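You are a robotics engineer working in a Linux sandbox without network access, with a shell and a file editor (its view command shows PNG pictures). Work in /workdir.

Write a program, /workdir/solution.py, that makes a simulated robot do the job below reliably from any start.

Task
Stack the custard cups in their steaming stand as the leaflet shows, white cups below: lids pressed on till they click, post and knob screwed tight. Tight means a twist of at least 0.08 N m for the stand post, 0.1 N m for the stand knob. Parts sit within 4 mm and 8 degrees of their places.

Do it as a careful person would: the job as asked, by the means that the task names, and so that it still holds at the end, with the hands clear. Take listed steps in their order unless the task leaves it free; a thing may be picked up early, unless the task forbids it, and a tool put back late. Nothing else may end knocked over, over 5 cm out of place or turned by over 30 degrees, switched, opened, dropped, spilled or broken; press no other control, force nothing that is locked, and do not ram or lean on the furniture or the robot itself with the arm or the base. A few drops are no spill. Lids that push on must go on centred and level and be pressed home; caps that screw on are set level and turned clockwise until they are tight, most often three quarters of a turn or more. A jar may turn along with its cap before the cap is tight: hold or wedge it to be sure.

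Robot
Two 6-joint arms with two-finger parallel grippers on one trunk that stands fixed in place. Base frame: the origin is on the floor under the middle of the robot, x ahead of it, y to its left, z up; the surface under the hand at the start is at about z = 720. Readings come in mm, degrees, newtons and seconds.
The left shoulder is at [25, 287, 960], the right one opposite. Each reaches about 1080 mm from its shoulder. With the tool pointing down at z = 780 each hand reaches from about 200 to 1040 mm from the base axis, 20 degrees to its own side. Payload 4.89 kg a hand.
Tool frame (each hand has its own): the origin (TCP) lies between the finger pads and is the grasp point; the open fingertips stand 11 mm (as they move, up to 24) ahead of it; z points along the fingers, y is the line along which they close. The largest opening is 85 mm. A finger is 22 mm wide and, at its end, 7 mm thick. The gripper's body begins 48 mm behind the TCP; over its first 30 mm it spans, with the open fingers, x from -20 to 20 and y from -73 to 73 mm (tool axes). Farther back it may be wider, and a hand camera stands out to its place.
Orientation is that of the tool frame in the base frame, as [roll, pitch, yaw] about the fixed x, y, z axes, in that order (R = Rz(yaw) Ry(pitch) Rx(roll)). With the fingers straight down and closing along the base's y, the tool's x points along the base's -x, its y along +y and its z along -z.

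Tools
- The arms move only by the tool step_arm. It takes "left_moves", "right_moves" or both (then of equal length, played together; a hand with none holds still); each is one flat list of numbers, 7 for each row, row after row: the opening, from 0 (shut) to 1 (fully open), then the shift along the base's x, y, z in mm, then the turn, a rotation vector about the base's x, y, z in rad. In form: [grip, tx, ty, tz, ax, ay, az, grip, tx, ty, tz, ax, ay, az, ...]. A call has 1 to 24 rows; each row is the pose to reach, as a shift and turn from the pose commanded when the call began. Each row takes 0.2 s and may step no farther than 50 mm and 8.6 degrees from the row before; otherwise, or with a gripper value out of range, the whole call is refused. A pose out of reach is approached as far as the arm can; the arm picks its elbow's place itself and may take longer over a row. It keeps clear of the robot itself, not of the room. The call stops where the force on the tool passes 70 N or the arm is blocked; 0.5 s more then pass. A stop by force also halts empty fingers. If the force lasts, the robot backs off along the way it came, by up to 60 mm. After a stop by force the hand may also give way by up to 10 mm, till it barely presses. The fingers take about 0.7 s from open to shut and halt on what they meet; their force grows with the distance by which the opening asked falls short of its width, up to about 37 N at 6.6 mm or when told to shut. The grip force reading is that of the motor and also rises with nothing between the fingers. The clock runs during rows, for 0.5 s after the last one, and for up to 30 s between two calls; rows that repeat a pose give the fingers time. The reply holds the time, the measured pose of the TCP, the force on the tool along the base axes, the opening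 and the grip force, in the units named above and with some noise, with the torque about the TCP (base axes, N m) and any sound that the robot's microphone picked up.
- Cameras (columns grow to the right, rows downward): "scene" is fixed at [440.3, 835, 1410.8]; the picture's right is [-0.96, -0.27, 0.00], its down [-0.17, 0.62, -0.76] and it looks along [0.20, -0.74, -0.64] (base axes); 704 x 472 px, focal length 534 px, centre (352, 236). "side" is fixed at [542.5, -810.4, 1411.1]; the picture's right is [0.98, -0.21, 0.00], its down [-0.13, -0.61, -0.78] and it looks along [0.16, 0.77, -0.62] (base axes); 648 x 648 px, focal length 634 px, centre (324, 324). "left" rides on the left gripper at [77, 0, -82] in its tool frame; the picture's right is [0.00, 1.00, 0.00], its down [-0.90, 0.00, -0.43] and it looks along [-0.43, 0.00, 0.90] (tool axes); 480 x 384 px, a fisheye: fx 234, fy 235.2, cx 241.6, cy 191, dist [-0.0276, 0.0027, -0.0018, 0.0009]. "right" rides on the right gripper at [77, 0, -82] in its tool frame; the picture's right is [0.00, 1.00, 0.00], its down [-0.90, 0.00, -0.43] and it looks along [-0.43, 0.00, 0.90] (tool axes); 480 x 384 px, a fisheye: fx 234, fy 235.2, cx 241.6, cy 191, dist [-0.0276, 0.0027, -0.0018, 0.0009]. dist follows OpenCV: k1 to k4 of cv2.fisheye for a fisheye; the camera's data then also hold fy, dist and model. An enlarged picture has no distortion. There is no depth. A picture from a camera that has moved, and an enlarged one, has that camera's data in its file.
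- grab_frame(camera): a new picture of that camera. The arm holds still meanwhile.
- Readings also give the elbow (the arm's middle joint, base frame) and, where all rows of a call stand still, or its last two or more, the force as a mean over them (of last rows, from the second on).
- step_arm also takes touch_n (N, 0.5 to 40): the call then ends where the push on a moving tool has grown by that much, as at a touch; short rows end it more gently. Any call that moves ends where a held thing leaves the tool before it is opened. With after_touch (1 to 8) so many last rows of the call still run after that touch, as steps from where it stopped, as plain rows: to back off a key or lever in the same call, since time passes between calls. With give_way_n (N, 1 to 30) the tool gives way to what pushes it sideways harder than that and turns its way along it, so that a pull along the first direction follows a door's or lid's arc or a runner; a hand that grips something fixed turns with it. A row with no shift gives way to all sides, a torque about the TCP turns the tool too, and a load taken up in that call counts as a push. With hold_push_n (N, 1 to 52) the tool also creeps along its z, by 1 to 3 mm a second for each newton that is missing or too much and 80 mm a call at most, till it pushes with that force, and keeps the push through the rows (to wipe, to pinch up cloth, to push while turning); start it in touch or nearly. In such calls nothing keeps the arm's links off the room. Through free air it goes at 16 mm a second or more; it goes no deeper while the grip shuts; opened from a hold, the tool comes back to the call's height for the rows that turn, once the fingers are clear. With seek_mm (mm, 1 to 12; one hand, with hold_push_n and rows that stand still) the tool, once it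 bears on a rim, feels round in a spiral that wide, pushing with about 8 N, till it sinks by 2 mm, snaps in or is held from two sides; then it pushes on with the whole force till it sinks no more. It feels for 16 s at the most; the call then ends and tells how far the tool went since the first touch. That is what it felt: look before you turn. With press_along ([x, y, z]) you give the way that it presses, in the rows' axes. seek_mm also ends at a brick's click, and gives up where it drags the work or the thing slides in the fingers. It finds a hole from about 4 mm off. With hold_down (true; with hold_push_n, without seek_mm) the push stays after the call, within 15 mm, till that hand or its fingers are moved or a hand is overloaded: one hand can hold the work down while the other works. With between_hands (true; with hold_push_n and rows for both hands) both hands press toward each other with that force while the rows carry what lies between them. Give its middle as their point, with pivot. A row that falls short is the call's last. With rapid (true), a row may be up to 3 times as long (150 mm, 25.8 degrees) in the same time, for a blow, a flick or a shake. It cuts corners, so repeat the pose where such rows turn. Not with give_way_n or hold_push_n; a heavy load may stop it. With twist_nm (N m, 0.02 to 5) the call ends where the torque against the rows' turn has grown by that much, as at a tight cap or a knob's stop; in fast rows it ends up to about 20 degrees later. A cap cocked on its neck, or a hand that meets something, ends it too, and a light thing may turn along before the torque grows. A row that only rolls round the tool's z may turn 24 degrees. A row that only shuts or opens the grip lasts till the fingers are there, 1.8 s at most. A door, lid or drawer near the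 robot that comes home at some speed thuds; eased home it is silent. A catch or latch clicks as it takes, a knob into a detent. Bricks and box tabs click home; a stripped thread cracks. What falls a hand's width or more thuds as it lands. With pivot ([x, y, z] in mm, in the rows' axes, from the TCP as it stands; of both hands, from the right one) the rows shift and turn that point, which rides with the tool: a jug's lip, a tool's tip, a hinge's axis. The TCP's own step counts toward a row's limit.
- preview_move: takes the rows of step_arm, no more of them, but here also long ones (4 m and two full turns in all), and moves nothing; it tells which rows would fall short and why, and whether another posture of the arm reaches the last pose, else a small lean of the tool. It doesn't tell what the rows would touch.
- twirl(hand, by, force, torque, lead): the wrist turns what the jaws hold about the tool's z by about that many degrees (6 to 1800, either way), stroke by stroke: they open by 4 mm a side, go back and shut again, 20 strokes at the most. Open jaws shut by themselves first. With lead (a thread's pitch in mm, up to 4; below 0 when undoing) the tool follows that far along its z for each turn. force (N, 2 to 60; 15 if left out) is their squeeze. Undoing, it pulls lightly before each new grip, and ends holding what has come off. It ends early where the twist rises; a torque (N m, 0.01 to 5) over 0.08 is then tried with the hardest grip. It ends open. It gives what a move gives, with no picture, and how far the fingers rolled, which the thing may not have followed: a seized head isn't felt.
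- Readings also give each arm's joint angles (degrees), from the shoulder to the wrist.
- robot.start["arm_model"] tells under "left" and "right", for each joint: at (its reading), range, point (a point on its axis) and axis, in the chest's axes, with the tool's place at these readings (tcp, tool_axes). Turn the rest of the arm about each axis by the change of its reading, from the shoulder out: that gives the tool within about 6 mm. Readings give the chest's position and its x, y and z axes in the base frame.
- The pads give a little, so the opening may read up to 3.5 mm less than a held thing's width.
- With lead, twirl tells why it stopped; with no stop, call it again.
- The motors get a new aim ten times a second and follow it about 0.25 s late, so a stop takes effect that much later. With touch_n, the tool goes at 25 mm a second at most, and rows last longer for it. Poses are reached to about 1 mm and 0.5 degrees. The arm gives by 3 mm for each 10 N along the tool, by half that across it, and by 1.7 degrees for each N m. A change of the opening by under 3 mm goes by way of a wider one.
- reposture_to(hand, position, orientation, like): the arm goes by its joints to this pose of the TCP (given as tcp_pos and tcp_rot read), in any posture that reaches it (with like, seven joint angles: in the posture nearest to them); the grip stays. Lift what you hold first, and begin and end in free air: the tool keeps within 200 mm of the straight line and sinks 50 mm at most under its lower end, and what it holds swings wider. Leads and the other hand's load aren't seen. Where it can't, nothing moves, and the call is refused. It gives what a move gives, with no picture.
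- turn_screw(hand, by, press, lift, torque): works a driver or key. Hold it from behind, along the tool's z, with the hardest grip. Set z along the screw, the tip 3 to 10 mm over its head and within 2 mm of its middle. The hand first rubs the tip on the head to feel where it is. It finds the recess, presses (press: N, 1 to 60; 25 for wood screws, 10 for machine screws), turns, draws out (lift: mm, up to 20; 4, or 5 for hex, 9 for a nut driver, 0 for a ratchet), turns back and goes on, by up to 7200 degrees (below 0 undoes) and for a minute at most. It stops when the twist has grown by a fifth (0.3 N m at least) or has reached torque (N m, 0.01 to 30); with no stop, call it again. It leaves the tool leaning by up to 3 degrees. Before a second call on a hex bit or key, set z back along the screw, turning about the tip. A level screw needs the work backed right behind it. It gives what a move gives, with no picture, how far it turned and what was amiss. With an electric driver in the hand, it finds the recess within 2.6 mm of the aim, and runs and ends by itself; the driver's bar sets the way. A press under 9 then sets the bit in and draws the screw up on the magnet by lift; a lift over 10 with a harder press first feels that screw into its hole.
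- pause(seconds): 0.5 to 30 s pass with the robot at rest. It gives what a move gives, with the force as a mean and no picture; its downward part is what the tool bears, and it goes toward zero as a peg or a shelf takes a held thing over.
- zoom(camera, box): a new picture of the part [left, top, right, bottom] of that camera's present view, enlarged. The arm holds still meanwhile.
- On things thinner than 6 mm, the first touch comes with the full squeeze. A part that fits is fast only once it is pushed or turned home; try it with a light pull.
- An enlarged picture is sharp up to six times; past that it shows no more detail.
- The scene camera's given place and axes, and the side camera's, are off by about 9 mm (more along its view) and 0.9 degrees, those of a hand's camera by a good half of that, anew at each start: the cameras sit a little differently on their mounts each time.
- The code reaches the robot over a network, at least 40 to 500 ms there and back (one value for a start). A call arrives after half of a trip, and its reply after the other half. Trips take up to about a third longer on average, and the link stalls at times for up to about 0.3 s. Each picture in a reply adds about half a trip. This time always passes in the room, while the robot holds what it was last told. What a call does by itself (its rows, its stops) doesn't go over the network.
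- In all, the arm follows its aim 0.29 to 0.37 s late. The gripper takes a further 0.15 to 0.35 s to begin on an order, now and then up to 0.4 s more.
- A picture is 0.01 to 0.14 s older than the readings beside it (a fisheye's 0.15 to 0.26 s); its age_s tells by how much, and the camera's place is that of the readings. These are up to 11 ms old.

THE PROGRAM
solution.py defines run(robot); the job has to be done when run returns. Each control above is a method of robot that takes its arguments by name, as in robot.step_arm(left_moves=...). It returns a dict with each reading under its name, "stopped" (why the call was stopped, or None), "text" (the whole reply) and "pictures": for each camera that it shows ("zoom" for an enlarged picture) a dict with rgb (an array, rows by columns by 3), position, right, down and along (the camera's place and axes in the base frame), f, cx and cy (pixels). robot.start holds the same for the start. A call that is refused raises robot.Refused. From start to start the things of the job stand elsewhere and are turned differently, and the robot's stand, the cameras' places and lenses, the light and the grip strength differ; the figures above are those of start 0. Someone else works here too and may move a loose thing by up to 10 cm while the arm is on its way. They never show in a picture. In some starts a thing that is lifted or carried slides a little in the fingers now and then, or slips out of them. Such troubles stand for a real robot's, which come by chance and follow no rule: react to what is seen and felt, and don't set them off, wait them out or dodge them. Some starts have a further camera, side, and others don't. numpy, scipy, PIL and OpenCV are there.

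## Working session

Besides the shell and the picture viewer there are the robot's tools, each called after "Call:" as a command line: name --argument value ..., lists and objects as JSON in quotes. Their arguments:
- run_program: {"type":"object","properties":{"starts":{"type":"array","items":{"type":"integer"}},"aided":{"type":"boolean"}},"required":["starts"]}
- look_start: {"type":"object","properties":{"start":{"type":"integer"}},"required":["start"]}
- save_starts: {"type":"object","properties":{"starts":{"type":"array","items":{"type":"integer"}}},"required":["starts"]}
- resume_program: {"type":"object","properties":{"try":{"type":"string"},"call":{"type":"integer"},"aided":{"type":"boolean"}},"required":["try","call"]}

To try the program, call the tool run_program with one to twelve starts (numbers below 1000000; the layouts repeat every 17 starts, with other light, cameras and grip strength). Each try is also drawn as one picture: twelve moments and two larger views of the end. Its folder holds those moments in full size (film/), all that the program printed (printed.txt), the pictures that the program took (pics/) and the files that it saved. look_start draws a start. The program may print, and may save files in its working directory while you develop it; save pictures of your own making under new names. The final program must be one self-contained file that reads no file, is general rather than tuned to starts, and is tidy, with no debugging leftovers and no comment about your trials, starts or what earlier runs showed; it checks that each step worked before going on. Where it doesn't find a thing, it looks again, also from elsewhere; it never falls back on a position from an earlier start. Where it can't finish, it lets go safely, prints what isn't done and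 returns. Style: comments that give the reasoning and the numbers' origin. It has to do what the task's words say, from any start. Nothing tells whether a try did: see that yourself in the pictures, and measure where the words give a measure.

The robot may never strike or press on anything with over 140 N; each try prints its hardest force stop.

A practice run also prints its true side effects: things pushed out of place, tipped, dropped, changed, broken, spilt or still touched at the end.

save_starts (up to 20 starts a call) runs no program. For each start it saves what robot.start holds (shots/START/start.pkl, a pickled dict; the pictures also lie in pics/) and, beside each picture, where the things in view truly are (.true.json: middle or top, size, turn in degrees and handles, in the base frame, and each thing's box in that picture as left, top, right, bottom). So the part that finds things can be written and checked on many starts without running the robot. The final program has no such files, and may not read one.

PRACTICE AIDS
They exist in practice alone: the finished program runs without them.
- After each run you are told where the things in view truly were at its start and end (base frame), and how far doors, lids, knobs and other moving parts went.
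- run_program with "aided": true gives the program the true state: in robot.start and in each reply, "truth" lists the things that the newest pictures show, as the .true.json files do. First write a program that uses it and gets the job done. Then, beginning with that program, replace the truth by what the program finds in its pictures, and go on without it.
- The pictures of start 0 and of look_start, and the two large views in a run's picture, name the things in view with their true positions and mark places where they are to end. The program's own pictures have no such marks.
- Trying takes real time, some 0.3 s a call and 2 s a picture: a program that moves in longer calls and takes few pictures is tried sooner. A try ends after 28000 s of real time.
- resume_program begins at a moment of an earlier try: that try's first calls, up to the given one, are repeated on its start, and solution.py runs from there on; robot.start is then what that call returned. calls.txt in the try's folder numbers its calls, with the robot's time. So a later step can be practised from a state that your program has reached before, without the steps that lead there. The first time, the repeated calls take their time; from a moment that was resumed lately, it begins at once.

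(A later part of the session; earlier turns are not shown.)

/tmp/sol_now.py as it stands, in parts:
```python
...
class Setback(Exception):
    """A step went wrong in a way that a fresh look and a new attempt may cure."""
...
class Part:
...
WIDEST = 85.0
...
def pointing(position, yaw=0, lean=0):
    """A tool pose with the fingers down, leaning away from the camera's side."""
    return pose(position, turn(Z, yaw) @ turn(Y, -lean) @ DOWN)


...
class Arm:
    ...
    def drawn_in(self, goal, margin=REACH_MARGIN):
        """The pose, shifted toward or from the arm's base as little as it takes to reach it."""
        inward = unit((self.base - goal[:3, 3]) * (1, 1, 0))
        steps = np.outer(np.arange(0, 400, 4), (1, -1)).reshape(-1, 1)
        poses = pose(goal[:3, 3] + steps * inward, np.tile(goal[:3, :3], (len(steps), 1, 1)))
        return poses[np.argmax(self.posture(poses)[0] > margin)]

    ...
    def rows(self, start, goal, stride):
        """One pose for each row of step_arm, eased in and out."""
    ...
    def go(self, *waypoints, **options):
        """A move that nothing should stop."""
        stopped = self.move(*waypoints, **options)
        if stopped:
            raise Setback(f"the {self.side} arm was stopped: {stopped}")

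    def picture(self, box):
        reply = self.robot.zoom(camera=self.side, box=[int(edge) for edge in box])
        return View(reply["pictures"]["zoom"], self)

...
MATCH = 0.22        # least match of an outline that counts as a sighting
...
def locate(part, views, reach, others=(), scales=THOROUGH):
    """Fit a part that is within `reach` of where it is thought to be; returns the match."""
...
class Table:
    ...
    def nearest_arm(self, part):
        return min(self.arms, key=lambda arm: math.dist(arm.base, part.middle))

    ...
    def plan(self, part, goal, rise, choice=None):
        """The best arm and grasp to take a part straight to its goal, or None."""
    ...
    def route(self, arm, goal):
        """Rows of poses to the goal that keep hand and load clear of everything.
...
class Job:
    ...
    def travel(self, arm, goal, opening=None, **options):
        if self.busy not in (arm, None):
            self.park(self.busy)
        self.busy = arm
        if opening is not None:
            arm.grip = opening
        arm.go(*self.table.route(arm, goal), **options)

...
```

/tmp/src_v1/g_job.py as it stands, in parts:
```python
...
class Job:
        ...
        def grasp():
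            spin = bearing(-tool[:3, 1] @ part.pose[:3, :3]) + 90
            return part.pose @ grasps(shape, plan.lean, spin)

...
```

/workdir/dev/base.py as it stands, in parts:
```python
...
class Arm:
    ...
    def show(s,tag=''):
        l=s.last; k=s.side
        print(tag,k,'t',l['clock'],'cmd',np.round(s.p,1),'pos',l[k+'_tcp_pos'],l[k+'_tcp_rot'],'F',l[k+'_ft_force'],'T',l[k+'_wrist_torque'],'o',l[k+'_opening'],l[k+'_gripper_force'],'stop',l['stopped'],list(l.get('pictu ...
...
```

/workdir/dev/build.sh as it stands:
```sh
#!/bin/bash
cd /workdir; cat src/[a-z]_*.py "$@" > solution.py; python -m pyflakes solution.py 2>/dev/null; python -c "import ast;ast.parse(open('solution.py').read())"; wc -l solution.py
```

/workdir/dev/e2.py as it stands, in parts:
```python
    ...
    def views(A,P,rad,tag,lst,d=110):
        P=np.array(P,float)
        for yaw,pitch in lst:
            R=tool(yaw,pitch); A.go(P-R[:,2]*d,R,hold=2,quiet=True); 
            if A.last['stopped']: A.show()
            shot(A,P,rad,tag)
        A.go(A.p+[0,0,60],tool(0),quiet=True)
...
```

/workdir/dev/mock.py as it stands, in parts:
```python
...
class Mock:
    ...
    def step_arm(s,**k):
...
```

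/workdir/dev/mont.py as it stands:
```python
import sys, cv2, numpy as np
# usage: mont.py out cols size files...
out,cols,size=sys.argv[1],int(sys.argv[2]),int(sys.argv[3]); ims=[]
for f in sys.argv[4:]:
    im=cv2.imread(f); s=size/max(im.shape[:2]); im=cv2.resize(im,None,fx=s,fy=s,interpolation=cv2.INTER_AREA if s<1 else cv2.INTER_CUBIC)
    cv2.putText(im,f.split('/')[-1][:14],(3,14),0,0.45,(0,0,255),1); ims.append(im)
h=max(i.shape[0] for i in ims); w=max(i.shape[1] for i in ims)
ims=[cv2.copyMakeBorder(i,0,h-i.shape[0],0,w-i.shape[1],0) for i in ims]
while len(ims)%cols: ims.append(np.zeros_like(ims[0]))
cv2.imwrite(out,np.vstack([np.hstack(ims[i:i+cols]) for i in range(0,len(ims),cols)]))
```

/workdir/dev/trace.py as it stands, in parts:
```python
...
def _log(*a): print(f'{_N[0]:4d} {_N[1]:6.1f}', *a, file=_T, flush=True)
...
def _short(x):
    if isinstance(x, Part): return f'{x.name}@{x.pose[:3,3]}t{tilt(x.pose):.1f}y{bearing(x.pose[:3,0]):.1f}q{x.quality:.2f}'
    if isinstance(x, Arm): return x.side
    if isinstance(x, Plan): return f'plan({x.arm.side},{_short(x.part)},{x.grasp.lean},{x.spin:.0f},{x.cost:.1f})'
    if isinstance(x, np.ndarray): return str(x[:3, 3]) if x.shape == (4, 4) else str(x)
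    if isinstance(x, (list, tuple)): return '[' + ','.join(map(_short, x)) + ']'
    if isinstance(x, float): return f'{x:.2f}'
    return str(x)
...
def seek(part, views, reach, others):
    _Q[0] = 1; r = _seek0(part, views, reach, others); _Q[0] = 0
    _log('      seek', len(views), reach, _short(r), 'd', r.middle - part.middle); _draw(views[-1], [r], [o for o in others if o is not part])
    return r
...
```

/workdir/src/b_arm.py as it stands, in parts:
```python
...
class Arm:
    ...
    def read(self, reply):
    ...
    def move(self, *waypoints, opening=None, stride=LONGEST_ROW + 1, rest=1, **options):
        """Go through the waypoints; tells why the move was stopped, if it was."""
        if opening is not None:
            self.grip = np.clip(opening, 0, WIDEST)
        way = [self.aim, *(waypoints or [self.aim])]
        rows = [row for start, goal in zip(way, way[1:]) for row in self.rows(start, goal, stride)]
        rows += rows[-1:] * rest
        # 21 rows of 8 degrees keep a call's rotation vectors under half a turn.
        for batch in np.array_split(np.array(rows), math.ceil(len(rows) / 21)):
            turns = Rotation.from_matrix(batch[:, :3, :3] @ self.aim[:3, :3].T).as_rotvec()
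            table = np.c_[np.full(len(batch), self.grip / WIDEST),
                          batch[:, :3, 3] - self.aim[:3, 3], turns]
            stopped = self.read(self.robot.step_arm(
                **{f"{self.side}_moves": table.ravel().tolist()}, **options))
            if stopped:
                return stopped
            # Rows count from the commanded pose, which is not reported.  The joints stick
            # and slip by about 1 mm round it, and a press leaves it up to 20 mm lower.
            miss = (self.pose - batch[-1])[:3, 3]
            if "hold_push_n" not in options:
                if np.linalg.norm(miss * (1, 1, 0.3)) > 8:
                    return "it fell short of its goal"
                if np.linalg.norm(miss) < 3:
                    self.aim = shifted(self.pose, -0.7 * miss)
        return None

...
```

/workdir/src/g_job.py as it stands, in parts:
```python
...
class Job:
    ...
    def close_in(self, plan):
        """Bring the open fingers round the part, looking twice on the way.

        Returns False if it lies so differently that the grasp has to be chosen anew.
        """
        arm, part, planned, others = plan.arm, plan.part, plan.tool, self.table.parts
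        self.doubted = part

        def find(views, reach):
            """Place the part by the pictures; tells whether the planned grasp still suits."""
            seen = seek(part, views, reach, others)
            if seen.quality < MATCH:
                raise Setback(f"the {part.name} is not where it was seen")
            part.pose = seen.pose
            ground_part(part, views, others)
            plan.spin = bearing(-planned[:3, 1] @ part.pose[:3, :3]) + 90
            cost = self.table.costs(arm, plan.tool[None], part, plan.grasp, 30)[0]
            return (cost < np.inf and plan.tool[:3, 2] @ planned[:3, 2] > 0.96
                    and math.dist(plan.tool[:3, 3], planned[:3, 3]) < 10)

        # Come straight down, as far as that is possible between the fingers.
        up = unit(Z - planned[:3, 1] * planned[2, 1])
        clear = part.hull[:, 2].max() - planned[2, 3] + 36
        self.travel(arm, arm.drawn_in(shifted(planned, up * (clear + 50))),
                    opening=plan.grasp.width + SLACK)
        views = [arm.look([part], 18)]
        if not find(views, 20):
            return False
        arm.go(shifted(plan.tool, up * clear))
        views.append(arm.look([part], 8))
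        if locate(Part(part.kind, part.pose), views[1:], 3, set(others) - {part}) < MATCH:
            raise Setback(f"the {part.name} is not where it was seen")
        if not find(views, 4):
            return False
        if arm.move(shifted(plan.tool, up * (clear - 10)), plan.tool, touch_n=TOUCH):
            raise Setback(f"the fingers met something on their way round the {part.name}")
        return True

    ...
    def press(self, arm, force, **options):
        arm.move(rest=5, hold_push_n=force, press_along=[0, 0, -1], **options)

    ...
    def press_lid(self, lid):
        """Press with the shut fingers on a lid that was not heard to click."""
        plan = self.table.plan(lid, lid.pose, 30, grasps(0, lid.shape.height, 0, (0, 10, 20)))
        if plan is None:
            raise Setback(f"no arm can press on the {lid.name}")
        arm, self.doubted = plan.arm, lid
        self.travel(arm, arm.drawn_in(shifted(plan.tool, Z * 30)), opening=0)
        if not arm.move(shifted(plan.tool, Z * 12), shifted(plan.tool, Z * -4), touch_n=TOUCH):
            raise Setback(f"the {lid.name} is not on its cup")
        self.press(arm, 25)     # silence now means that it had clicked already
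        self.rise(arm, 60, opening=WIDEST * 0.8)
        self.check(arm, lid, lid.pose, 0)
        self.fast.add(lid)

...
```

View /workdir/runs/015_start38/film.png

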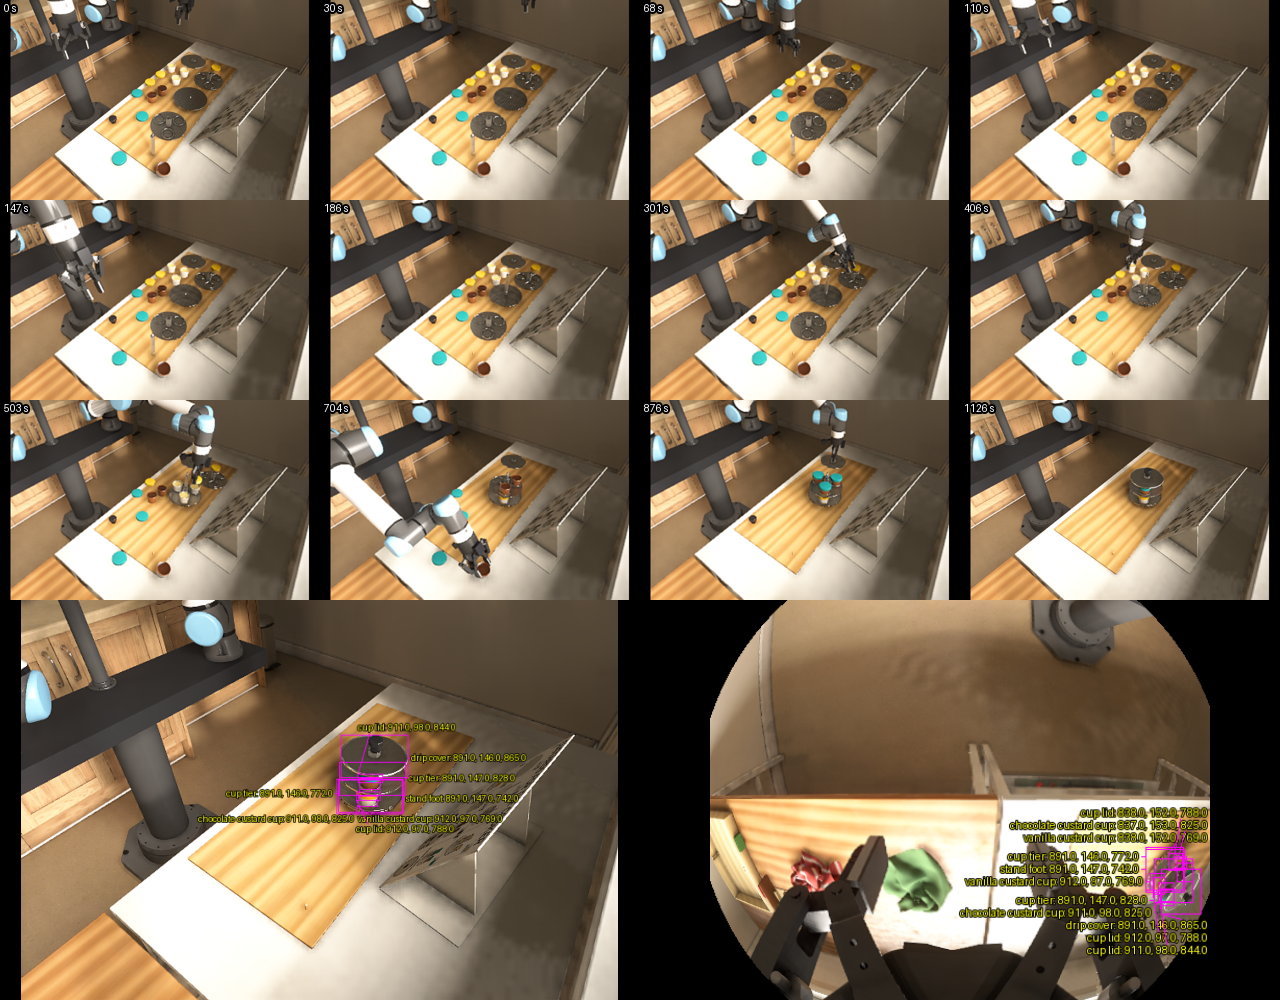

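```bash
cd /workdir; show(){ awk -v a=$2 -v b=$3 '$1>=a && $1<=b' runs/015_start$1/trace.txt | cut -c1-170; echo; }; show 38 324 340; show 48 150 166; show 37 345 356
```

```text
 324  810.8     step_arm r 12r g76  [ 869.  -329.7  830.7] F [ 0.1  0.1 -0.2] T [0.05, 0.05, -0.02] o 76.7 0.0  
 325  810.8       seek 1 20 lid@[ 867.8 -325.2  720.5]t1.1y-0.0q0.40 d [-0.6  1.4 -5.6]
 325  810.8       fit 1 1 teal lid@[ 868.  -325.3  720. ]t0.0y-0.0q0.40 d [ 0.2 -0.1  0. ]
 325  810.8 < close_in False
 325  810.8 > close_in plan(right,teal lid@[ 868.  -325.3  720. ]t0.0y-0.0q0.40,20,0,3.8)
 326  814.6     step_arm r 11r g76  [ 862.6 -323.7  817.7] F [-0.1 -0.2  0.1] T [-0.01, 0.0, 0.04] o 76.7 0.0  
 327  814.6       seek 1 20 lid@[ 867.8 -324.7  720.6]t1.0y-0.0q0.40 d [-0.1  0.6  0.6]
 327  814.6       fit 1 1 teal lid@[ 868.2 -324.7  720. ]t0.0y-0.0q0.40 d [ 0.3 -0.   0. ]
 328  817.1     step_arm r 5r g76  [ 862.4 -324.5  767.1] F [ 0.4  0.5 -0.1] T [0.02, 0.01, 0.02] o 76.7 0.0  
 329  817.1       fit 1 1 lid@[ 868.  -325.   720.2]t0.7y-0.0q0.39 d [-0.2 -0.2  0.2]
 329  817.1       seek 2 4 lid@[ 868.  -324.9  720.3]t0.4y0.0q0.39 d [-0.2 -0.1  0.3]
 329  817.1       fit 1 2 teal lid@[ 868.4 -324.9  720. ]t0.0y0.0q0.37 d [ 0.4 -0.   0. ]
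 330  819.8     step_arm r 3r g76 {'touch_n': 4} [ 863.  -324.   744.8] F [-0.6 -0.2  1.1] T [0.01, 0.0, 0.05] o 76.7 0.1 stopped in row 3 (right hand): TOUCH 
 330  819.8 !! Setback with 15 parts stacked: the fingers met something on their way round the teal lid
 330  819.8 > recover
 330  819.8 > free_hand
 331  821.4     step_arm r 3r g85  [ 863.  -323.9  744.9] F [ 0.1 -0.1  0.3] T [0.0, 0.01, -0.01] o 85.3 0.1  
 332  823.2     step_arm r 5r g85  [ 864.1 -324.3  794.7] F [0.6 0.2 0.1] T [0.03, -0.02, 0.03] o 85.3 0.1  
 332  823.2 > hunt teal lid@[ 868.4 -324.9  720. ]t0.0y0.0q0.37
 333  826.1     step_arm r 10r g85  [ 883.3 -321.9  864.1] F [ 0.1 -0.2 -0.3] T [0.01, 0.01, 0.02] o 85.3 0.0  
 334  826.1       seek 1 60 lid@[ 870.7 -324.6  717. ]t12.0y-0.1q0.44 d [ 3.4  0.4 -3.1]
 334  826.1 > stack_next
 334  826.1 > take [teal lid@[ 870.7 -324.6  717. ]t12.0y-0.1q0.44] [835.9 150.8 838.1] 33
 334  826.1 > close_in plan(right,teal lid@[ 870.7 -324.6  717. ]t12.0y-0.1q0.44,20,30,3.5)
 335  829.9     step_arm r 8r g76  [ 875.1 -333.1  819.6] F [ 0.4 -0.1 -0.5] T [-0.02, -0.04, -0.02] o 76.2 0.2  
 336  829.9       seek 1 20 lid@[ 867.8 -324.9  720.4]t0.8y-0.0q0.40 d [-3.9 -0.4  3.4]
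 336  829.9       fit 1 1 teal lid@[ 868.  -324.8  720. ]t0.0y-0.0q0.40 d [0.2 0.1 0. ]
 337  832.3     step_arm r 5r g76  [ 864.5 -330.2  771.8] F [-0.3 -0.7 -0.2] T [0.02, -0.03, -0.03] o 76.2 0.0  
 338  832.3       fit 1 1 lid@[ 868.  -325.   720.4]t0.4y-0.0q0.38 d [ 0.  -0.2  0.4]
 338  832.3       seek 2 4 lid@[ 867.8 -325.   720.6]t0.0y-0.2q0.38 d [-0.2 -0.2  0.6]
 338  832.3       fit 1 2 teal lid@[ 868.3 -324.9  720. ]t0.0y-0.2q0.36 d [0.5 0.2 0. ]
 339  835.2     step_arm r 3r g76 {'touch_n': 4} [ 862.8 -327.7  744.3] F [-0.4 -0.8 -0.8] T [0.0, 0.0, -0.01] o 76.2 0.0  
 339  835.2 < close_in True
 339  835.2 > grip plan(right,teal lid@[ 868.3 -324.9  720. ]t0.0y-0.2q0.36,20,30,3.5)
 340  837.4     step_arm r 4r g52  [ 862.8 -327.7  744.4] F [-0.1  0.1  0.1] T [0.04, 0.02, 0.01] o 59.6 34.2  

 150  420.6       fit 1 1 yellow lid@[860.  133.2 824.8]t0.1y29.4q0.48 d [ 0.3  0.2 -0.2]
 150  420.6 > seat left [864.  129.6 782.1] 8
 151  422.4     step_arm l 2r g52  [863.6 128.9 816.1] F [-0.4 -0.2 -0.4] T [0.03, -0.01, 0.0] o 58.9 22.2  
 151  422.4 > lower left [864.  129.6 782.1]
 152  423.7     step_arm l 2r g52 {'touch_n': 4} [863.9 128.8 810.1] F [0.  0.2 0.5] T [-0.01, 0.0, 0.02] o 58.9 22.5 stopped in row 1 (left hand): TOUCH 
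 153  424.8     step_arm l 2r g52 {'touch_n': 4} [863.4 129.7 809.3] F [ 0.1  0.3 -0.7] T [-0.01, -0.03, -0.03] o 58.9 22.5 stopped in row 2 (left hand): TOUCH 
 153  424.8 < lower 5.82
 154  426.8     step_arm l 6r g52 {'hold_push_n': 12} [864.1 130.2 803.9] F [-1.4  2.1  8.3] T [0.21, 0.06, 0.02] o 59.3 23.2  
 154  426.8 < seat True
 155  429.5     step_arm l 3r g76  [863.9 130.1 804.3] F [-0.  -0.2  0.3] T [0.03, 0.02, 0.03] o 76.4 0.0  
 156  431.3     step_arm l 5r g76  [862.9 129.4 861.2] F [ 0.7  0.3 -0.6] T [0.04, -0.01, 0.0] o 76.4 0.0  
 156  431.3 > check left yellow lid@[864.3 130.7 782.5]t0.8y28.4q0.48 [864.  129.6 782.1] 0
 157  431.3       fit 1 1 lid@[863.1 131.2 785.1]t7.4y-1.7q0.45 d [-0.9  1.7  3. ]
 157  431.3 !! Setback with 6 parts stacked: the yellow lid does not sit in its place
 157  431.3 > recover
 157  431.3 > free_hand
 158  433.3     step_arm l 3r g85  [862.9 129.5 861.1] F [ 0.1 -0.1 -0.1] T [0.02, -0.03, 0.01] o 85.0 0.0  
 159  435.1     step_arm l 5r g85  [863.5 130.1 911.2] F [-0.2  0.   0.4] T [-0.01, 0.0, 0.0] o 85.0 0.1  
 159  435.1 > hunt yellow lid@[864.3 130.7 782.5]t0.8y28.4q0.48
 160  437.7     step_arm l 9r g85  [880.1 125.6 927.5] F [ 0.1 -0.1 -0.1] T [0.03, -0.02, -0.04] o 85.0 0.1  
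 161  437.7       seek 1 60 lid@[864.  130.9 783.5]t6.3y28.6q0.43 d [0.2 0.  0.9]
 161  437.7 > press_lid yellow lid@[864.  129.6 782.1]t0.0y0.0q0.43
 162  442.8     step_arm l 11r g0  [864.  129.5 846.5] F [-0.6  0.   0.3] T [0.03, -0.01, 0.0] o 0.3 18.7  
 163  444.8     step_arm l 3r g0 {'touch_n': 4} [864.  129.7 822.5] F [-0.3  0.3 -0.3] T [0.0, 0.0, -0.03] o 0.3 18.8 stopped in row 2 (left hand): TOUCH 
 164  446.8     step_arm l 6r g0 {'hold_push_n': 25} [864.2 129.7 818.3] F [-3.2  1.7 16.9] T [0.05, 0.21, -0.01] o 0.3 13.0  {'heard': 'snap'}
 165  448.6     step_arm l 5r g68  [864.3 129.5 864.5] F [0.  0.4 0.1] T [-0.03, 0.01, 0.0] o 68.1 0.0  
 165  448.6 > check left yellow lid@[864.  129.6 782.1]t0.0y0.0q0.43 [864.  129.6 782.1] 0
 166  448.6       fit 1 1 lid@[862.3 131.6 781.8]t0.5y0.0q0.41 d [-1.7  2.  -0.3]
 166  448.6 > stack_next
 166  448.6 > take [yellow lid@[565.3 269.2 726.6]t14.8y0.0q0.44,yellow lid@[564.4 -24.1 727.5]t15.3y-0.2q0.44] [848.   41.7 782.1] 33
 166  448.6 > close_in plan(left,yellow lid@[565.3 269.2 726.6]t14.8y0.0q0.44,0,0,1.7)

 345  773.1       seek 1 20 knob@[ 836.2 -329.4  731.8]t67.8y-4.7q0.38 d [-0.3 -1.1  1.5]
 346  776.6     step_arm r 2r g52  [ 827.5 -365.   792.5] F [ 0.  -0.6  0.5] T [-0.02, -0.02, 0.0] o 52.4 0.0  
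 347  776.6       fit 1 1 knob@[ 836.6 -328.2  732.2]t67.5y-4.5q0.38 d [-0.1 -0.1  0.3]
 347  776.6       seek 2 4 knob@[ 837.  -329.3  729.3]t67.3y-4.2q0.21 d [ 0.7  0.2 -2.3]
 347  776.6 !! Setback with 17 parts stacked: the knob is not where it was seen
 347  776.6 > recover
 347  776.6 > free_hand
 348  782.0     step_arm r 3r g62  [ 827.6 -365.1  792.5] F [ 0.1  0.1 -0.1] T [0.02, -0.01, 0.01] o 62.3 0.0  
 349  783.7     step_arm r 5r g62  [ 827.9 -365.5  842.9] F [ 0.8 -0.5  0.1] T [0.04, -0.05, 0.0] o 62.3 0.0  
 349  783.7 > hunt knob@[ 836.2 -329.4  731.8]t67.8y-4.7q0.00
 350  788.5     step_arm r 17r g85  [ 857.7 -341.9  859. ] F [-0.3 -0.   0. ] T [0.02, 0.06, -0.01] o 85.3 0.0  
 351  788.5       seek 1 60 knob@[ 837.4 -328.3  728.7]t68.1y-1.2q0.40 d [ 1.   1.1 -3.1]
 351  788.5 > stack_next
 351  788.5 > take [knob@[ 837.4 -328.3  728.7]t68.1y-1.2q0.40] [875.2 105.8 874.1] 38
 351  788.5 > close_in plan(right,knob@[ 837.4 -328.3  728.7]t68.1y-1.2q0.40,30,290,7.4)
 352  799.3     step_arm r 18r g52  [ 830.9 -365.5  841.1] F [ 0.3 -0.1 -0.1] T [-0.01, 0.06, -0.02] o 52.5 0.0  
 353  799.3       seek 1 20 knob@[ 836.6 -329.5  732.1]t67.5y-4.9q0.39 d [-0.6 -1.2  3.5]
 354  802.9     step_arm r 2r g52  [ 837.  -364.   795.4] F [ 0.  -0.1 -0.4] T [-0.03, -0.02, 0.04] o 52.5 0.1  
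 355  802.9       fit 1 1 knob@[ 836.6 -328.3  731.6]t67.1y-5.9q0.37 d [0.  0.  0.3]
 355  802.9       seek 2 4 knob@[ 836.7 -329.5  731.4]t67.4y-5.9q0.26 d [ 0.2  0.  -0.7]
 356  808.8     step_arm r 3r g52 {'touch_n': 4} [ 840.7 -365.4  754.1] F [-0.4 -0.2  0.7] T [0.01, 0.02, -0.01] o 52.5 0.1  
 356  808.8 < close_in True
 356  808.8 > grip plan(right,knob@[ 836.7 -329.5  731.4]t67.4y-5.9q0.40,30,-58,7.4)
```

```bash
cd /workdir && python - <<'EOF'
def sub(f,a,b):
    p=f'/workdir/src/{f}'; s=open(p).read(); assert s.count(a)==1,(f,a,s.count(a))
    open(p,'w').write(s.replace(a,b))
sub('g_job.py','''        arm, part, planned, others = plan.arm, plan.part, plan.tool, self.table.parts
        self.doubted = part

        def find(views, reach):
            """Place the part by the pictures; tells whether the planned grasp still suits."""
            seen = seek(part, views, reach, others)
            if seen.quality < MATCH:
''','''        arm, part, planned = plan.arm, plan.part, plan.tool
        others, self.doubted = [other for other in self.table.parts if other is not part], part

        def suits(seen):
            """Place the part as it was seen; tells whether the planned grasp is still good."""
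            if seen.quality < MATCH:
''')
sub('g_job.py','''        if not find(views, 20):
''','''        if not suits(seek(part, views, 20, others)):
''')
sub('g_job.py','''        if locate(Part(part.kind, part.pose), views[1:], 3, set(others) - {part}) < MATCH:
            raise Setback(f"the {part.name} is not where it was seen")
        if not find(views, 4):
''','''        near = Part(part.kind, part.pose)
        locate(near, views[1:], 3, others)
        # Both pictures tell the distance better than the nearer one, as long as they agree.
        both = seek(part, views, 4, others)
        if not suits(both if both.quality > 0.8 * near.quality > 0.8 * MATCH else near):
''')
sub('g_job.py','''        self.press(arm, 25)     # silence now means that it had clicked already
''','''        arm.clicked = False
        for force in (25, 40):      # silence after both means that it had clicked already
            if not arm.clicked:
                self.press(arm, force)
''')
sub('b_arm.py','up to 20 mm lower','up to 30 mm lower')
sub('b_arm.py','miss * (1, 1, 0.3)','miss * (1, 1, 0.2)')
EOF
dev/build.sh dev/trace.py; ls pics | head -30; ls dev
```

```text
1798 solution.py
base.py
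build.sh
e1.py
e2.py
e3.py
e4.py
e5.py
e6.py
fit2.py
fitx.py
layouts.pkl
load.py
mk_layouts.py
mk_sets.py
mock.py
mont.py
raw.py
sm.py
t_cal.py
t_col.py
t_cover.py
t_dims.py
t_find.py
t_knob.py
t_knob2.py
t_nov.py
t_plan.py
t_route.py
t_seek.py
t_sets.py
t_spots.py
trace.py
```

```bash
cd /workdir && grep -B2 -h -E "slipped out|left the tool" runs/0{08,09,10,11,12,13,14,15}*/trace.txt | grep -v "^--" | cut -c1-220 | head -50
```

```text
  51  126.4     step_arm r 5r g8  [ 864.4 -230.   879.6] F [ 0.3 -0.6 -1.6] T [0.02, -0.01, -0.01] o 16.0 22.9  {"right joints allow a turn about the tool's z of": [170.0, -180.0]}
  51  126.4 < take right
  52  130.0     step_arm r 13r g8  [788.4 -73.8 924.5] F [ 0.1 -0.4 -0.1] T [-0.05, -0.03, -0.02] o 7.3 0.0 stopped in row 13 (right hand): the held thing left the tool; the commanded pose is now the measured one {"right
  File "solution.py", line 361, in go
    raise Setback(f"the {self.side} arm was stopped: {stopped}")
<run_path>.Setback: the right arm was stopped: stopped in row 13 (right hand): the held thing left the tool; the commanded pose is now the measured one
 127  371.4     step_arm l 5r g44  [789.2 213.  803.3] F [-1.  -0.6 -0.2] T [-0.02, 0.01, -0.01] o 51.1 34.0  
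 127  371.4 < take left
 128  374.4     step_arm l 12r g44  [787.  212.7 957.9] F [ 1.  -0.5 -0.3] T [0.02, -0.02, 0.01] o 44.6 0.0 stopped in row 9 (left hand): the held thing left the tool {'stopped in row 9 (left hand)': 'the held thing left
 359  815.6     step_arm r 5r g29  [986.9 -84.8 786.4] F [ 0.  -0.5  0.5] T [0.01, -0.01, 0.0] o 35.6 17.6  
 359  815.6 < take right
 360  820.6     step_arm r 13r g29  [ 952.   -47.2 1000.2] F [ 0.4  0.  -0.1] T [0.02, 0.03, 0.07] o 28.4 0.1 stopped in row 13 (right hand): the held thing left the tool {'heard': 'thud', 'stopped in row 13 (right hand)
 374  917.8     step_arm l 5r g22  [621.2 413.9 786.5] F [ 0.3 -0.4 -1.2] T [0.0, 0.0, -0.01] o 29.9 41.8  
 374  917.8 < take left
 375  921.0     step_arm l 21r g22  [620.2 414.4 906.2] F [-0.4  0.3  0.2] T [-0.01, -0.02, -0.01] o 22.0 0.0 stopped in row 7 (left hand): the held thing left the tool {'stopped in row 7 (left hand)': 'the held thing le
 247  632.6 > grip left brown cup@[ 668.1 -283.   728. ]t0.0y0.0q0.36
 248  634.8     step_arm l 4r g44  [ 666.  -281.   774.5] F [-0.3  0.   0.3] T [-0.01, 0.01, 0.0] o 51.8 28.4  
 249  637.1     step_arm l 5r g44  [ 666.8 -281.   803.6] F [ 0.  -0.8 -0.7] T [0.01, 0.01, 0.0] o 44.4 0.1 stopped in row 5 (left hand): the held thing left the tool {'stopped in row 5 (left hand)': 'the held thing left
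 269  738.8 > grip plan(left,brown cup@[ 724.4 -223.2  720. ]t0.0y0.0q0.29,10,-40,1.8)
 270  741.0     step_arm l 4r g44  [ 723.3 -221.8  766.3] F [-0.2 -0.2  0.1] T [0.04, -0.02, 0.02] o 51.9 23.7  
 271  743.4     step_arm l 5r g44  [ 723.4 -221.9  795.8] F [-0.4  0.4 -0.3] T [-0.04, 0.01, -0.01] o 44.0 0.1 stopped in row 5 (left hand): the held thing left the tool 
 271  743.4 !! Setback with 12 parts stacked: the brown cup slipped out of the fingersgrep: runs/008*/trace.txt: No such file or directory
grep: runs/010*/trace.txt: No such file or directory
grep: runs/013*/trace.txt: No such file or directory
```

```bash
cd /workdir && cat > dev/probe.py <<'EOF'


# ---- dev probe: drop parts on purpose, photograph the leaflet
_travel0 = Job.travel; _DONE = set()
def _travel(self, arm, goal, opening=None, **options):
    key = arm.load and arm.load.name
    n = int(abs(self.robot.start['left_tcp_pos'][0] * 10)) % 3
    if key in ('post', 'tier', 'yellow lid', 'teal lid', 'cover', 'knob', 'brown cup') and key not in _DONE:
        _DONE.add(key); rows = self.table.route(arm, goal)
        share = (0.0, 0.3, 0.6, 0.85)[(n + len(_DONE)) % 4]
        if key == 'brown cup': share = min(share, 0.3)
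        arm.go(*rows[:1 + int(share * len(rows))]); _log('INJECT', key, share, _short(arm.load))
        for g in (arm.grasp.width + 14, arm.grip):
            r = self.robot.step_arm(**{arm.side + '_moves': [g / 85, 0, 0, 0, 0, 0, 0] * 4})
        r['stopped'] = 'left the tool'; arm.read(r)
    return _travel0(self, arm, goal, opening, **options)
Job.travel = _travel
_chart0 = Job.chart
def _chart(self):
    _chart0(self); foot = self.stack[0]; arm = self.table.nearest_arm(foot)
    self.travel(arm, arm.drawn_in(pointing(foot.middle + (-120, 0, 260), 0, 70)), opening=WIDEST)
    for i, box in enumerate(((0, 0, 480, 300), (60, 40, 260, 240), (220, 40, 420, 240))):
        cv2.imwrite(f'leaf{i}.jpg', arm.picture(box).lens['rgb'][:, :, ::-1])
Job.chart = _chart
EOF
dev/build.sh dev/trace.py dev/probe.py
```

```text
1822 solution.py
```

Call:
run_program --starts '[17,1,5,12]'

```text
start 17: the program ran to its end; ended at 1700 s after 526 calls; force stops 0; side effects: none; picture: runs/016_start17/film.png
truly, at the start (base frame, mm): stand foot middle [830.0, 53.0, 742.0], turned -91.0 degrees; cup tier middle [840.0, 261.0, 756.0], turned -91.0 degrees; vanilla custard cup middle [826.0, 400.0, 749.0], turned -70.0 degrees; vanilla custard cup middle [694.0, 129.0, 749.0], turned -91.0 degrees; vanilla custard cup middle [604.0, -3.0, 749.0], turned 101.0 degrees; cup tier middle [831.0, -155.0, 756.0], turned -91.0 degrees; chocolate custard cup middle [674.0, -98.0, 749.0], turned -3.0 degrees; chocolate custard cup middle [835.0, -387.0, 747.0], turned -125.0 degrees; chocolate custard cup middle [676.0, -391.0, 746.0], turned 133.0 degrees; drip cover middle [669.0, 391.0, 737.0], turned -91.0 degrees; stand post middle [863.0, -318.0, 799.0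], turned -91.0 degrees; cup lid middle [602.0, 252.0, 734.0], turned -120.0 degrees; cup lid middle [586.0, 135.0, 734.0], turned 117.0 degrees; cup lid middle [698.0, 245.0, 734.0], turned 113.0 degrees; cup lid middle [590.0, -97.0, 734.0], turned 166.0 degrees; cup lid middle [604.0, -176.0, 734.0], turned -91.0 degrees
truly, at the end (base frame, mm): stand foot middle [830.0, 53.0, 742.0], turned -91.0 degrees; cup tier middle [831.0, 52.0, 772.0], turned -98.0 degrees; vanilla custard cup middle [862.0, 94.0, 769.0], turned -67.0 degrees; vanilla custard cup middle [851.0, 2.0, 769.0], turned -49.0 degrees; vanilla custard cup middle [778.0, 59.0, 769.0], turned 103.0 degrees; cup tier middle [831.0, 53.0, 828.0], turned -98.0 degrees; chocolate custard cup middle [705.0, 3.0, 749.0], turned -21.0 degrees; chocolate custard cup middle [863.0, 94.0, 825.0], turned 7.0 degrees; chocolate custard cup middle [850.0, 4.0, 825.0], turned -135.0 degrees; drip cover middle [669.0, 391.0, 737.0], turned -91.0 degrees; stand post middle [830.0, 53.0, 816.0], turned -81.0 degrees; cup lid middle [851.0, 2.0, 788.0], turned -141.0 degrees; cup lid middle [862.0, 94.0, 788.0], turned 123.0 degrees; cup lid middle [778.0, 59.0, 788.0], turned 143.0 degrees; cup lid middle [590.0, -97.0, 734.0], turned 166.0 degrees; cup lid middle [604.0, -176.0, 734.0], turned -91.0 degrees
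56 Setback with 1 parts stacked: the post slipped out of the fingers
98 Setback with 2 parts stacked: the tier slipped out of the fingers
143 Setback with 2 parts stacked: the tier is not where it was seen
266 Setback with 6 parts stacked: the yellow lid slipped out of the fingers
362 Setback with 10 parts stacked: the brown cup slipped out of the fingers
451 Setback with 12 parts stacked: the brown cup is not where it was seen
463 Setback with 12 parts stacked: the brown cup is not where it was seen
469 Setback with 12 parts stacked: the brown cup is not where it was seen
495 Setback with 12 parts stacked: the brown cup could not be picked up
523 Setback with 12 parts stacked: the brown cup could not be picked up
523 Not done: stack the brown cup, stack the teal lid, stack the teal lid, stack the teal lid, stack the cover, stack the knob
526 stacked 12 cpu 465

start 1: the program ran to its end; ended at 294 s after 107 calls; force stops 0; side effects: none; picture: runs/016_start1/film.png
truly, at the start (base frame, mm): stand foot middle [828.0, 140.0, 742.0], turned -90.0 degrees; cup tier middle [833.0, 348.0, 756.0], turned -90.0 degrees; vanilla custard cup middle [687.0, 288.0, 749.0], turned 113.0 degrees; vanilla custard cup middle [690.0, 213.0, 749.0], turned -90.0 degrees; vanilla custard cup middle [690.0, 121.0, 749.0], turned -90.0 degrees; cup tier middle [848.0, -59.0, 756.0], turned 5.0 degrees; chocolate custard cup middle [690.0, -1.0, 749.0], turned -90.0 degrees; chocolate custard cup middle [690.0, -93.0, 749.0], turned -90.0 degrees; chocolate custard cup middle [614.0, -270.0, 749.0], turned -120.0 degrees; drip cover middle [660.0, 475.0, 737.0], turned -90.0 degrees; stand post middle [868.0, -230.0, 799.0], turned -90.0 degrees; cup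 lid middle [606.0, 305.0, 734.0], turned -90.0 degrees; cup lid middle [606.0, 213.0, 734.0], turned -90.0 degrees; cup lid middle [601.0, 87.0, 734.0], turned -112.0 degrees; cup lid middle [752.0, -243.0, 734.0], turned 98.0 degrees; cup lid middle [605.0, -55.0, 734.0], turned 105.0 degrees
truly, at the end (base frame, mm): stand foot middle [828.0, 140.0, 742.0], turned -90.0 degrees; cup tier middle [833.0, 348.0, 756.0], turned -90.0 degrees; vanilla custard cup middle [687.0, 288.0, 749.0], turned 113.0 degrees; vanilla custard cup middle [690.0, 213.0, 749.0], turned -90.0 degrees; vanilla custard cup middle [690.0, 121.0, 749.0], turned -90.0 degrees; cup tier middle [848.0, -59.0, 756.0], turned 5.0 degrees; chocolate custard cup middle [690.0, -1.0, 749.0], turned -90.0 degrees; chocolate custard cup middle [690.0, -93.0, 749.0], turned -90.0 degrees; chocolate custard cup middle [614.0, -270.0, 749.0], turned -120.0 degrees; drip cover middle [660.0, 475.0, 737.0], turned -90.0 degrees; stand post middle [987.0, 36.0, 728.0], turned -18.0 degrees; cup lid middle [606.0, 305.0, 734.0], turned -90.0 degrees; cup lid middle [606.0, 213.0, 734.0], turned -90.0 degrees; cup lid middle [601.0, 87.0, 734.0], turned -112.0 degrees; cup lid middle [752.0, -243.0, 734.0], turned 98.0 degrees; cup lid middle [605.0, -55.0, 734.0], turned 105.0 degrees
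57 Setback with 1 parts stacked: the post slipped out of the fingers
89 Setback with 1 parts stacked: no arm can bring the post to its place
95 Setback with 1 parts stacked: no arm can bring the post to its place
99 Setback with 1 parts stacked: no arm can bring the post to its place
103 Setback with 1 parts stacked: no arm can bring the post to its place
103 Not done: stack the post, stack the tier, stack the white cup, stack the white cup, stack the white cup, stack the yellow lid, stack the yellow lid, stack the yellow lid,
107 stacked 1 cpu 60

start 5: the program ran to its end; ended at 263 s after 104 calls; force stops 0; side effects: none; picture: runs/016_start5/film.png
truly, at the start (base frame, mm): stand foot middle [878.0, 140.0, 742.0], turned -90.0 degrees; cup tier middle [880.0, 446.0, 756.0], turned -89.0 degrees; vanilla custard cup middle [740.0, 305.0, 749.0], turned -90.0 degrees; vanilla custard cup middle [740.0, 213.0, 749.0], turned -90.0 degrees; vanilla custard cup middle [740.0, 121.0, 749.0], turned -90.0 degrees; cup tier middle [883.0, -68.0, 756.0], turned -90.0 degrees; chocolate custard cup middle [727.0, 15.0, 749.0], turned -107.0 degrees; chocolate custard cup middle [918.0, -336.0, 741.0], turned 48.0 degrees; chocolate custard cup middle [974.0, -203.0, 749.0], turned 1.0 degrees; drip cover middle [671.0, 457.0, 737.0], turned -65.0 degrees; stand post middle [918.0, -230.0, 799.0], turned -90.0 degrees; cup lid middle [656.0, 305.0, 734.0], turned -90.0 degrees; cup lid middle [656.0, 213.0, 734.0], turned -90.0 degrees; cup lid middle [656.0, 121.0, 734.0], turned -90.0 degrees; cup lid middle [639.0, 33.0, 734.0], turned -5.0 degrees; cup lid middle [656.0, -93.0, 734.0], turned -90.0 degrees
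truly, at the end (base frame, mm): stand foot middle [878.0, 140.0, 742.0], turned -90.0 degrees; cup tier middle [880.0, 446.0, 756.0], turned -89.0 degrees; vanilla custard cup middle [740.0, 305.0, 749.0], turned -90.0 degrees; vanilla custard cup middle [740.0, 213.0, 749.0], turned -90.0 degrees; vanilla custard cup middle [740.0, 121.0, 749.0], turned -90.0 degrees; cup tier middle [883.0, -68.0, 756.0], turned -90.0 degrees; chocolate custard cup middle [727.0, 15.0, 749.0], turned -107.0 degrees; chocolate custard cup middle [918.0, -336.0, 741.0], turned 48.0 degrees; chocolate custard cup middle [974.0, -203.0, 749.0], turned 1.0 degrees; drip cover middle [671.0, 457.0, 737.0], turned -65.0 degrees; stand post middle [1007.0, 5.0, 732.0], turned -151.0 degrees; cup lid middle [656.0, 305.0, 734.0], turned -90.0 degrees; cup lid middle [656.0, 213.0, 734.0], turned -90.0 degrees; cup lid middle [656.0, 121.0, 734.0], turned -90.0 degrees; cup lid middle [639.0, 33.0, 734.0], turned -5.0 degrees; cup lid middle [656.0, -93.0, 734.0], turned -90.0 degrees
56 Setback with 1 parts stacked: the post slipped out of the fingers
73 Setback with 1 parts stacked: no arm can bring the post to its place
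92 Setback with 1 parts stacked: no arm can bring the post to its place
96 Setback with 1 parts stacked: no arm can bring the post to its place
100 Setback with 1 parts stacked: no arm can bring the post to its place
100 Not done: stack the post, stack the tier, stack the white cup, stack the white cup, stack the white cup, stack the yellow lid, stack the yellow lid, stack the yellow lid,
104 stacked 1 cpu 45

start 12: the program ran to its end; ended at 1690 s after 635 calls; force stops 0; side effects: none; picture: runs/016_start12/film.png
truly, at the start (base frame, mm): stand foot middle [878.0, 190.0, 742.0], turned -90.0 degrees; cup tier middle [883.0, 398.0, 756.0], turned -90.0 degrees; vanilla custard cup middle [629.0, 436.0, 749.0], turned -68.0 degrees; vanilla custard cup middle [667.0, 249.0, 749.0], turned -99.0 degrees; vanilla custard cup middle [740.0, 171.0, 749.0], turned -90.0 degrees; cup tier middle [883.0, -18.0, 756.0], turned -90.0 degrees; chocolate custard cup middle [625.0, -35.0, 749.0], turned 152.0 degrees; chocolate custard cup middle [805.0, -153.0, 749.0], turned 85.0 degrees; chocolate custard cup middle [705.0, -158.0, 749.0], turned -61.0 degrees; drip cover middle [757.0, 597.0, 737.0], turned 11.0 degrees; stand post middle [918.0, -180.0, 799.0], turned -90.0 degrees; cup lid middle [722.0, 389.0, 734.0], turned 177.0 degrees; cup lid middle [613.0, 330.0, 733.0], turned -92.0 degrees; cup lid middle [612.0, 151.0, 733.0], turned 71.0 degrees; cup lid middle [656.0, 49.0, 734.0], turned -90.0 degrees; cup lid middle [830.0, -282.0, 726.0], turned -124.0 degrees
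truly, at the end (base frame, mm): stand foot middle [879.0, 189.0, 742.0], turned -89.0 degrees; cup tier middle [879.0, 188.0, 828.0], turned -86.0 degrees; vanilla custard cup middle [825.0, 193.0, 769.0], turned -95.0 degrees; vanilla custard cup middle [902.0, 142.0, 769.0], turned 153.0 degrees; vanilla custard cup middle [910.0, 231.0, 769.0], turned -64.0 degrees; cup tier middle [879.0, 189.0, 772.0], turned -95.0 degrees; chocolate custard cup middle [826.0, 185.0, 825.0], turned -55.0 degrees; chocolate custard cup middle [908.0, 145.0, 825.0], turned 89.0 degrees; chocolate custard cup middle [902.0, 235.0, 825.0], turned -10.0 degrees; drip cover middle [757.0, 597.0, 737.0], turned 11.0 degrees; stand post middle [879.0, 189.0, 816.0], turned -53.0 degrees; cup lid middle [825.0, 193.0, 788.0], turned -153.0 degrees; cup lid middle [902.0, 142.0, 788.0], turned -119.0 degrees; cup lid middle [910.0, 231.0, 788.0], turned 119.0 degrees; cup lid middle [874.0, 215.0, 833.0], turned -26.0 degrees; cup lid middle [830.0, -282.0, 726.0], turned -124.0 degrees
24 Setback with 1 parts stacked: the yellow lid did not stay where it was seen
67 Setback with 1 parts stacked: the teal lid did not stay where it was seen
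113 Setback with 1 parts stacked: the post slipped out of the fingers
164 Setback with 2 parts stacked: the tier slipped out of the fingers
273 Setback with 6 parts stacked: the yellow lid slipped out of the fingers
302 Setback with 7 parts stacked: the fingers did not close on the yellow lid
371 Setback with 10 parts stacked: the brown cup slipped out of the fingers
471 Setback with 13 parts stacked: the teal lid slipped out of the fingers
537 Setback with 13 parts stacked: the teal lid is not in the fingers as it was
570 Setback with 13 parts stacked: the teal lid is not in the fingers as it was
613 Setback with 13 parts stacked: the teal lid is not in the fingers as it was
631 Setback with 13 parts stacked: the fingers met something on their way round the teal lid
631 Not done: stack the teal lid, stack the teal lid, stack the teal lid, stack the cover, stack the knob
635 stacked 13 cpu 278
```

```bash
cd /workdir && dev/build.sh dev/trace.py; python dev/mont.py /tmp/m.jpg 2 640 runs/016_start17/leaf{1,2}.jpg; cat > dev/show.sh <<'EOF'
#!/bin/bash
# show.sh run from to : condensed trace
awk -v a=$2 -v b=$3 '$1>=a && $1<=b' /workdir/runs/$1/trace.txt | grep -v -E "${4:-step_arm|> recover|> free_hand|> lower|> sight_load|> stack_next|< take|close_in True}" | cut -c1-${5:-165}
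EOF
chmod +x dev/show.sh; dev/show.sh 016_start17 358 384; echo ...;  dev/show.sh 016_start17 440 480
```

```text
1798 solution.py
 360 1231.6 INJECT brown cup 0.3 brown cup@[692.8 -78.6 797.7]t0.7y4.3q0.36
 362 1236.1 !! Setback with 10 parts stacked: the brown cup slipped out of the fingers
 364 1239.9 > hunt brown cup@[692.7 -79.  797.8]t0.3y4.3q0.36
 369 1254.3       seek 1 60 cup@[728.5 -48.3 752.1]t58.7y-16.3q0.18 d [ 45.8  45.1 -55.6]
 382 1288.8       seek 1 60 cup@[703.5   1.5 771.9]t177.8y-0.0q0.26 d [22.2  7.9  3. ]
...
 441 1439.0 > check right brown cup@[850.1   4.1 803.4]t0.2y92.0q0.37 [850.3   4.3 804.1] 0
 442 1439.0       fit 1 1 cup@[849.8   4.  803.1]t1.4y171.9q0.37 d [-0.6 -0.3 -1. ]
 442 1439.0 > take [brown cup@[ 587.1 -329.4  742.1]t84.8y-1.1q0.32] [778.1  61.  804.1] 34
 442 1439.0 > close_in plan(right,brown cup@[ 587.1 -329.4  742.1]t84.8y-1.1q0.32,20,280,8.7)
 445 1447.0       seek 1 20 cup@[ 604.  -351.7  751.8]t93.4y179.0q0.23 d [-3.2 -1.6  6.7]
 445 1447.0 < close_in False
 445 1447.0 > close_in plan(right,brown cup@[ 604.  -351.7  751.8]t93.4y179.0q0.32,-45,0,10.7)
 448 1454.6       seek 1 20 cup@[ 584.3 -328.4  738.9]t80.9y-1.3q0.29 d [ 0.3  2.8 -8.4]
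 448 1454.6 < close_in False
 448 1454.6 > close_in plan(right,brown cup@[ 584.3 -328.4  738.9]t80.9y-1.3q0.32,10,280,8.2)
 451 1462.3       seek 1 20 cup@[ 603.5 -355.2  756.2]t93.9y179.2q0.22 d [-0.8 -6.2 12.6]
 451 1462.3 !! Setback with 12 parts stacked: the brown cup is not where it was seen
 453 1467.2 > hunt brown cup@[ 584.3 -328.4  738.9]t80.9y-1.3q0.32
 455 1472.8       seek 1 60 cup@[ 584.7 -329.6  743.2]t86.4y-1.2q0.33 d [ 0.5 -1.5  2.4]
 455 1472.8 > take [brown cup@[ 584.7 -329.6  743.2]t86.4y-1.2q0.33] [778.1  61.  804.1] 34
 455 1472.8 > close_in plan(right,brown cup@[ 584.7 -329.6  743.2]t86.4y-1.2q0.33,20,280,8.8)
 457 1480.2       seek 1 20 cup@[ 603.7 -354.3  755.6]t94.0y179.0q0.23 d [-1.  -3.7  9.7]
 457 1480.2 < close_in False
 457 1480.2 > close_in plan(right,brown cup@[ 603.7 -354.3  755.6]t94.0y179.0q0.33,-45,0,10.7)
 460 1488.0       seek 1 20 cup@[ 581.9 -328.   742.1]t81.9y-1.3q0.30 d [-1.8  5.5 -9.2]
 460 1488.0 < close_in False
 460 1488.0 > close_in plan(right,brown cup@[ 581.9 -328.   742.1]t81.9y-1.3q0.33,10,280,8.3)
 463 1495.8       seek 1 20 cup@[ 603.4 -355.4  756.8]t94.6y179.2q0.22 d [ 1.5 -6.7 10.1]
 463 1495.8 !! Setback with 12 parts stacked: the brown cup is not where it was seen
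 465 1500.7 > hunt brown cup@[ 581.9 -328.   742.1]t81.9y-1.3q0.33
 467 1506.3       seek 1 60 cup@[ 584.9 -329.5  742.3]t86.2y-1.2q0.33 d [ 3.1 -1.6 -1.4]
 467 1506.3 > take [brown cup@[ 584.9 -329.5  742.3]t86.2y-1.2q0.33] [778.1  61.  804.1] 34
 467 1506.3 > close_in plan(right,brown cup@[ 584.9 -329.5  742.3]t86.2y-1.2q0.33,20,280,8.8)
 469 1513.6       seek 1 20 cup@[ 604.1 -353.5  752.5]t94.0y179.3q0.22 d [-0.9 -3.1  7.4]
 469 1513.6 !! Setback with 12 parts stacked: the brown cup is not where it was seen
 471 1518.3 > hunt brown cup@[ 584.9 -329.5  742.3]t86.2y-1.2q0.33
 473 1523.7       seek 1 60 cup@[ 582.6 -329.1  754. ]t86.7y-1.0q0.33 d [-2.3  0.4 11.6]
 473 1523.7 > take [brown cup@[ 582.6 -329.1  754. ]t86.7y-1.0q0.33] [778.1  61.  804.1] 34
 473 1523.7 > close_in plan(right,brown cup@[ 582.6 -329.1  754. ]t86.7y-1.0q0.33,20,290,8.8)
 475 1531.2       seek 1 20 cup@[ 601.3 -352.2  752. ]t103.1y179.3q0.23 d [-0.8 -2.2 -7.8]
 475 1531.2 < close_in False
 475 1531.2 > close_in plan(right,brown cup@[ 601.3 -352.2  752. ]t103.1y179.3q0.33,-90,0,2.3)
 477 1540.1       seek 1 20 cup@[ 579.1 -327.6  752.4]t83.8y-1.0q0.29 d [-2.6  3.8  7.2]
 477 1540.1 < close_in False
 477 1540.1 > close_in plan(right,brown cup@[ 579.1 -327.6  752.4]t83.8y-1.0q0.33,20,290,8.5)
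 479 1546.7       seek 1 20 cup@[ 599.3 -352.7  757.9]t103.4y179.7q0.23 d [ 0.6 -4.2 -1.5]
 479 1546.7 < close_in False
 479 1546.7 > close_in plan(right,brown cup@[ 599.3 -352.7  757.9]t103.4y179.7q0.33,-90,0,2.3)
```

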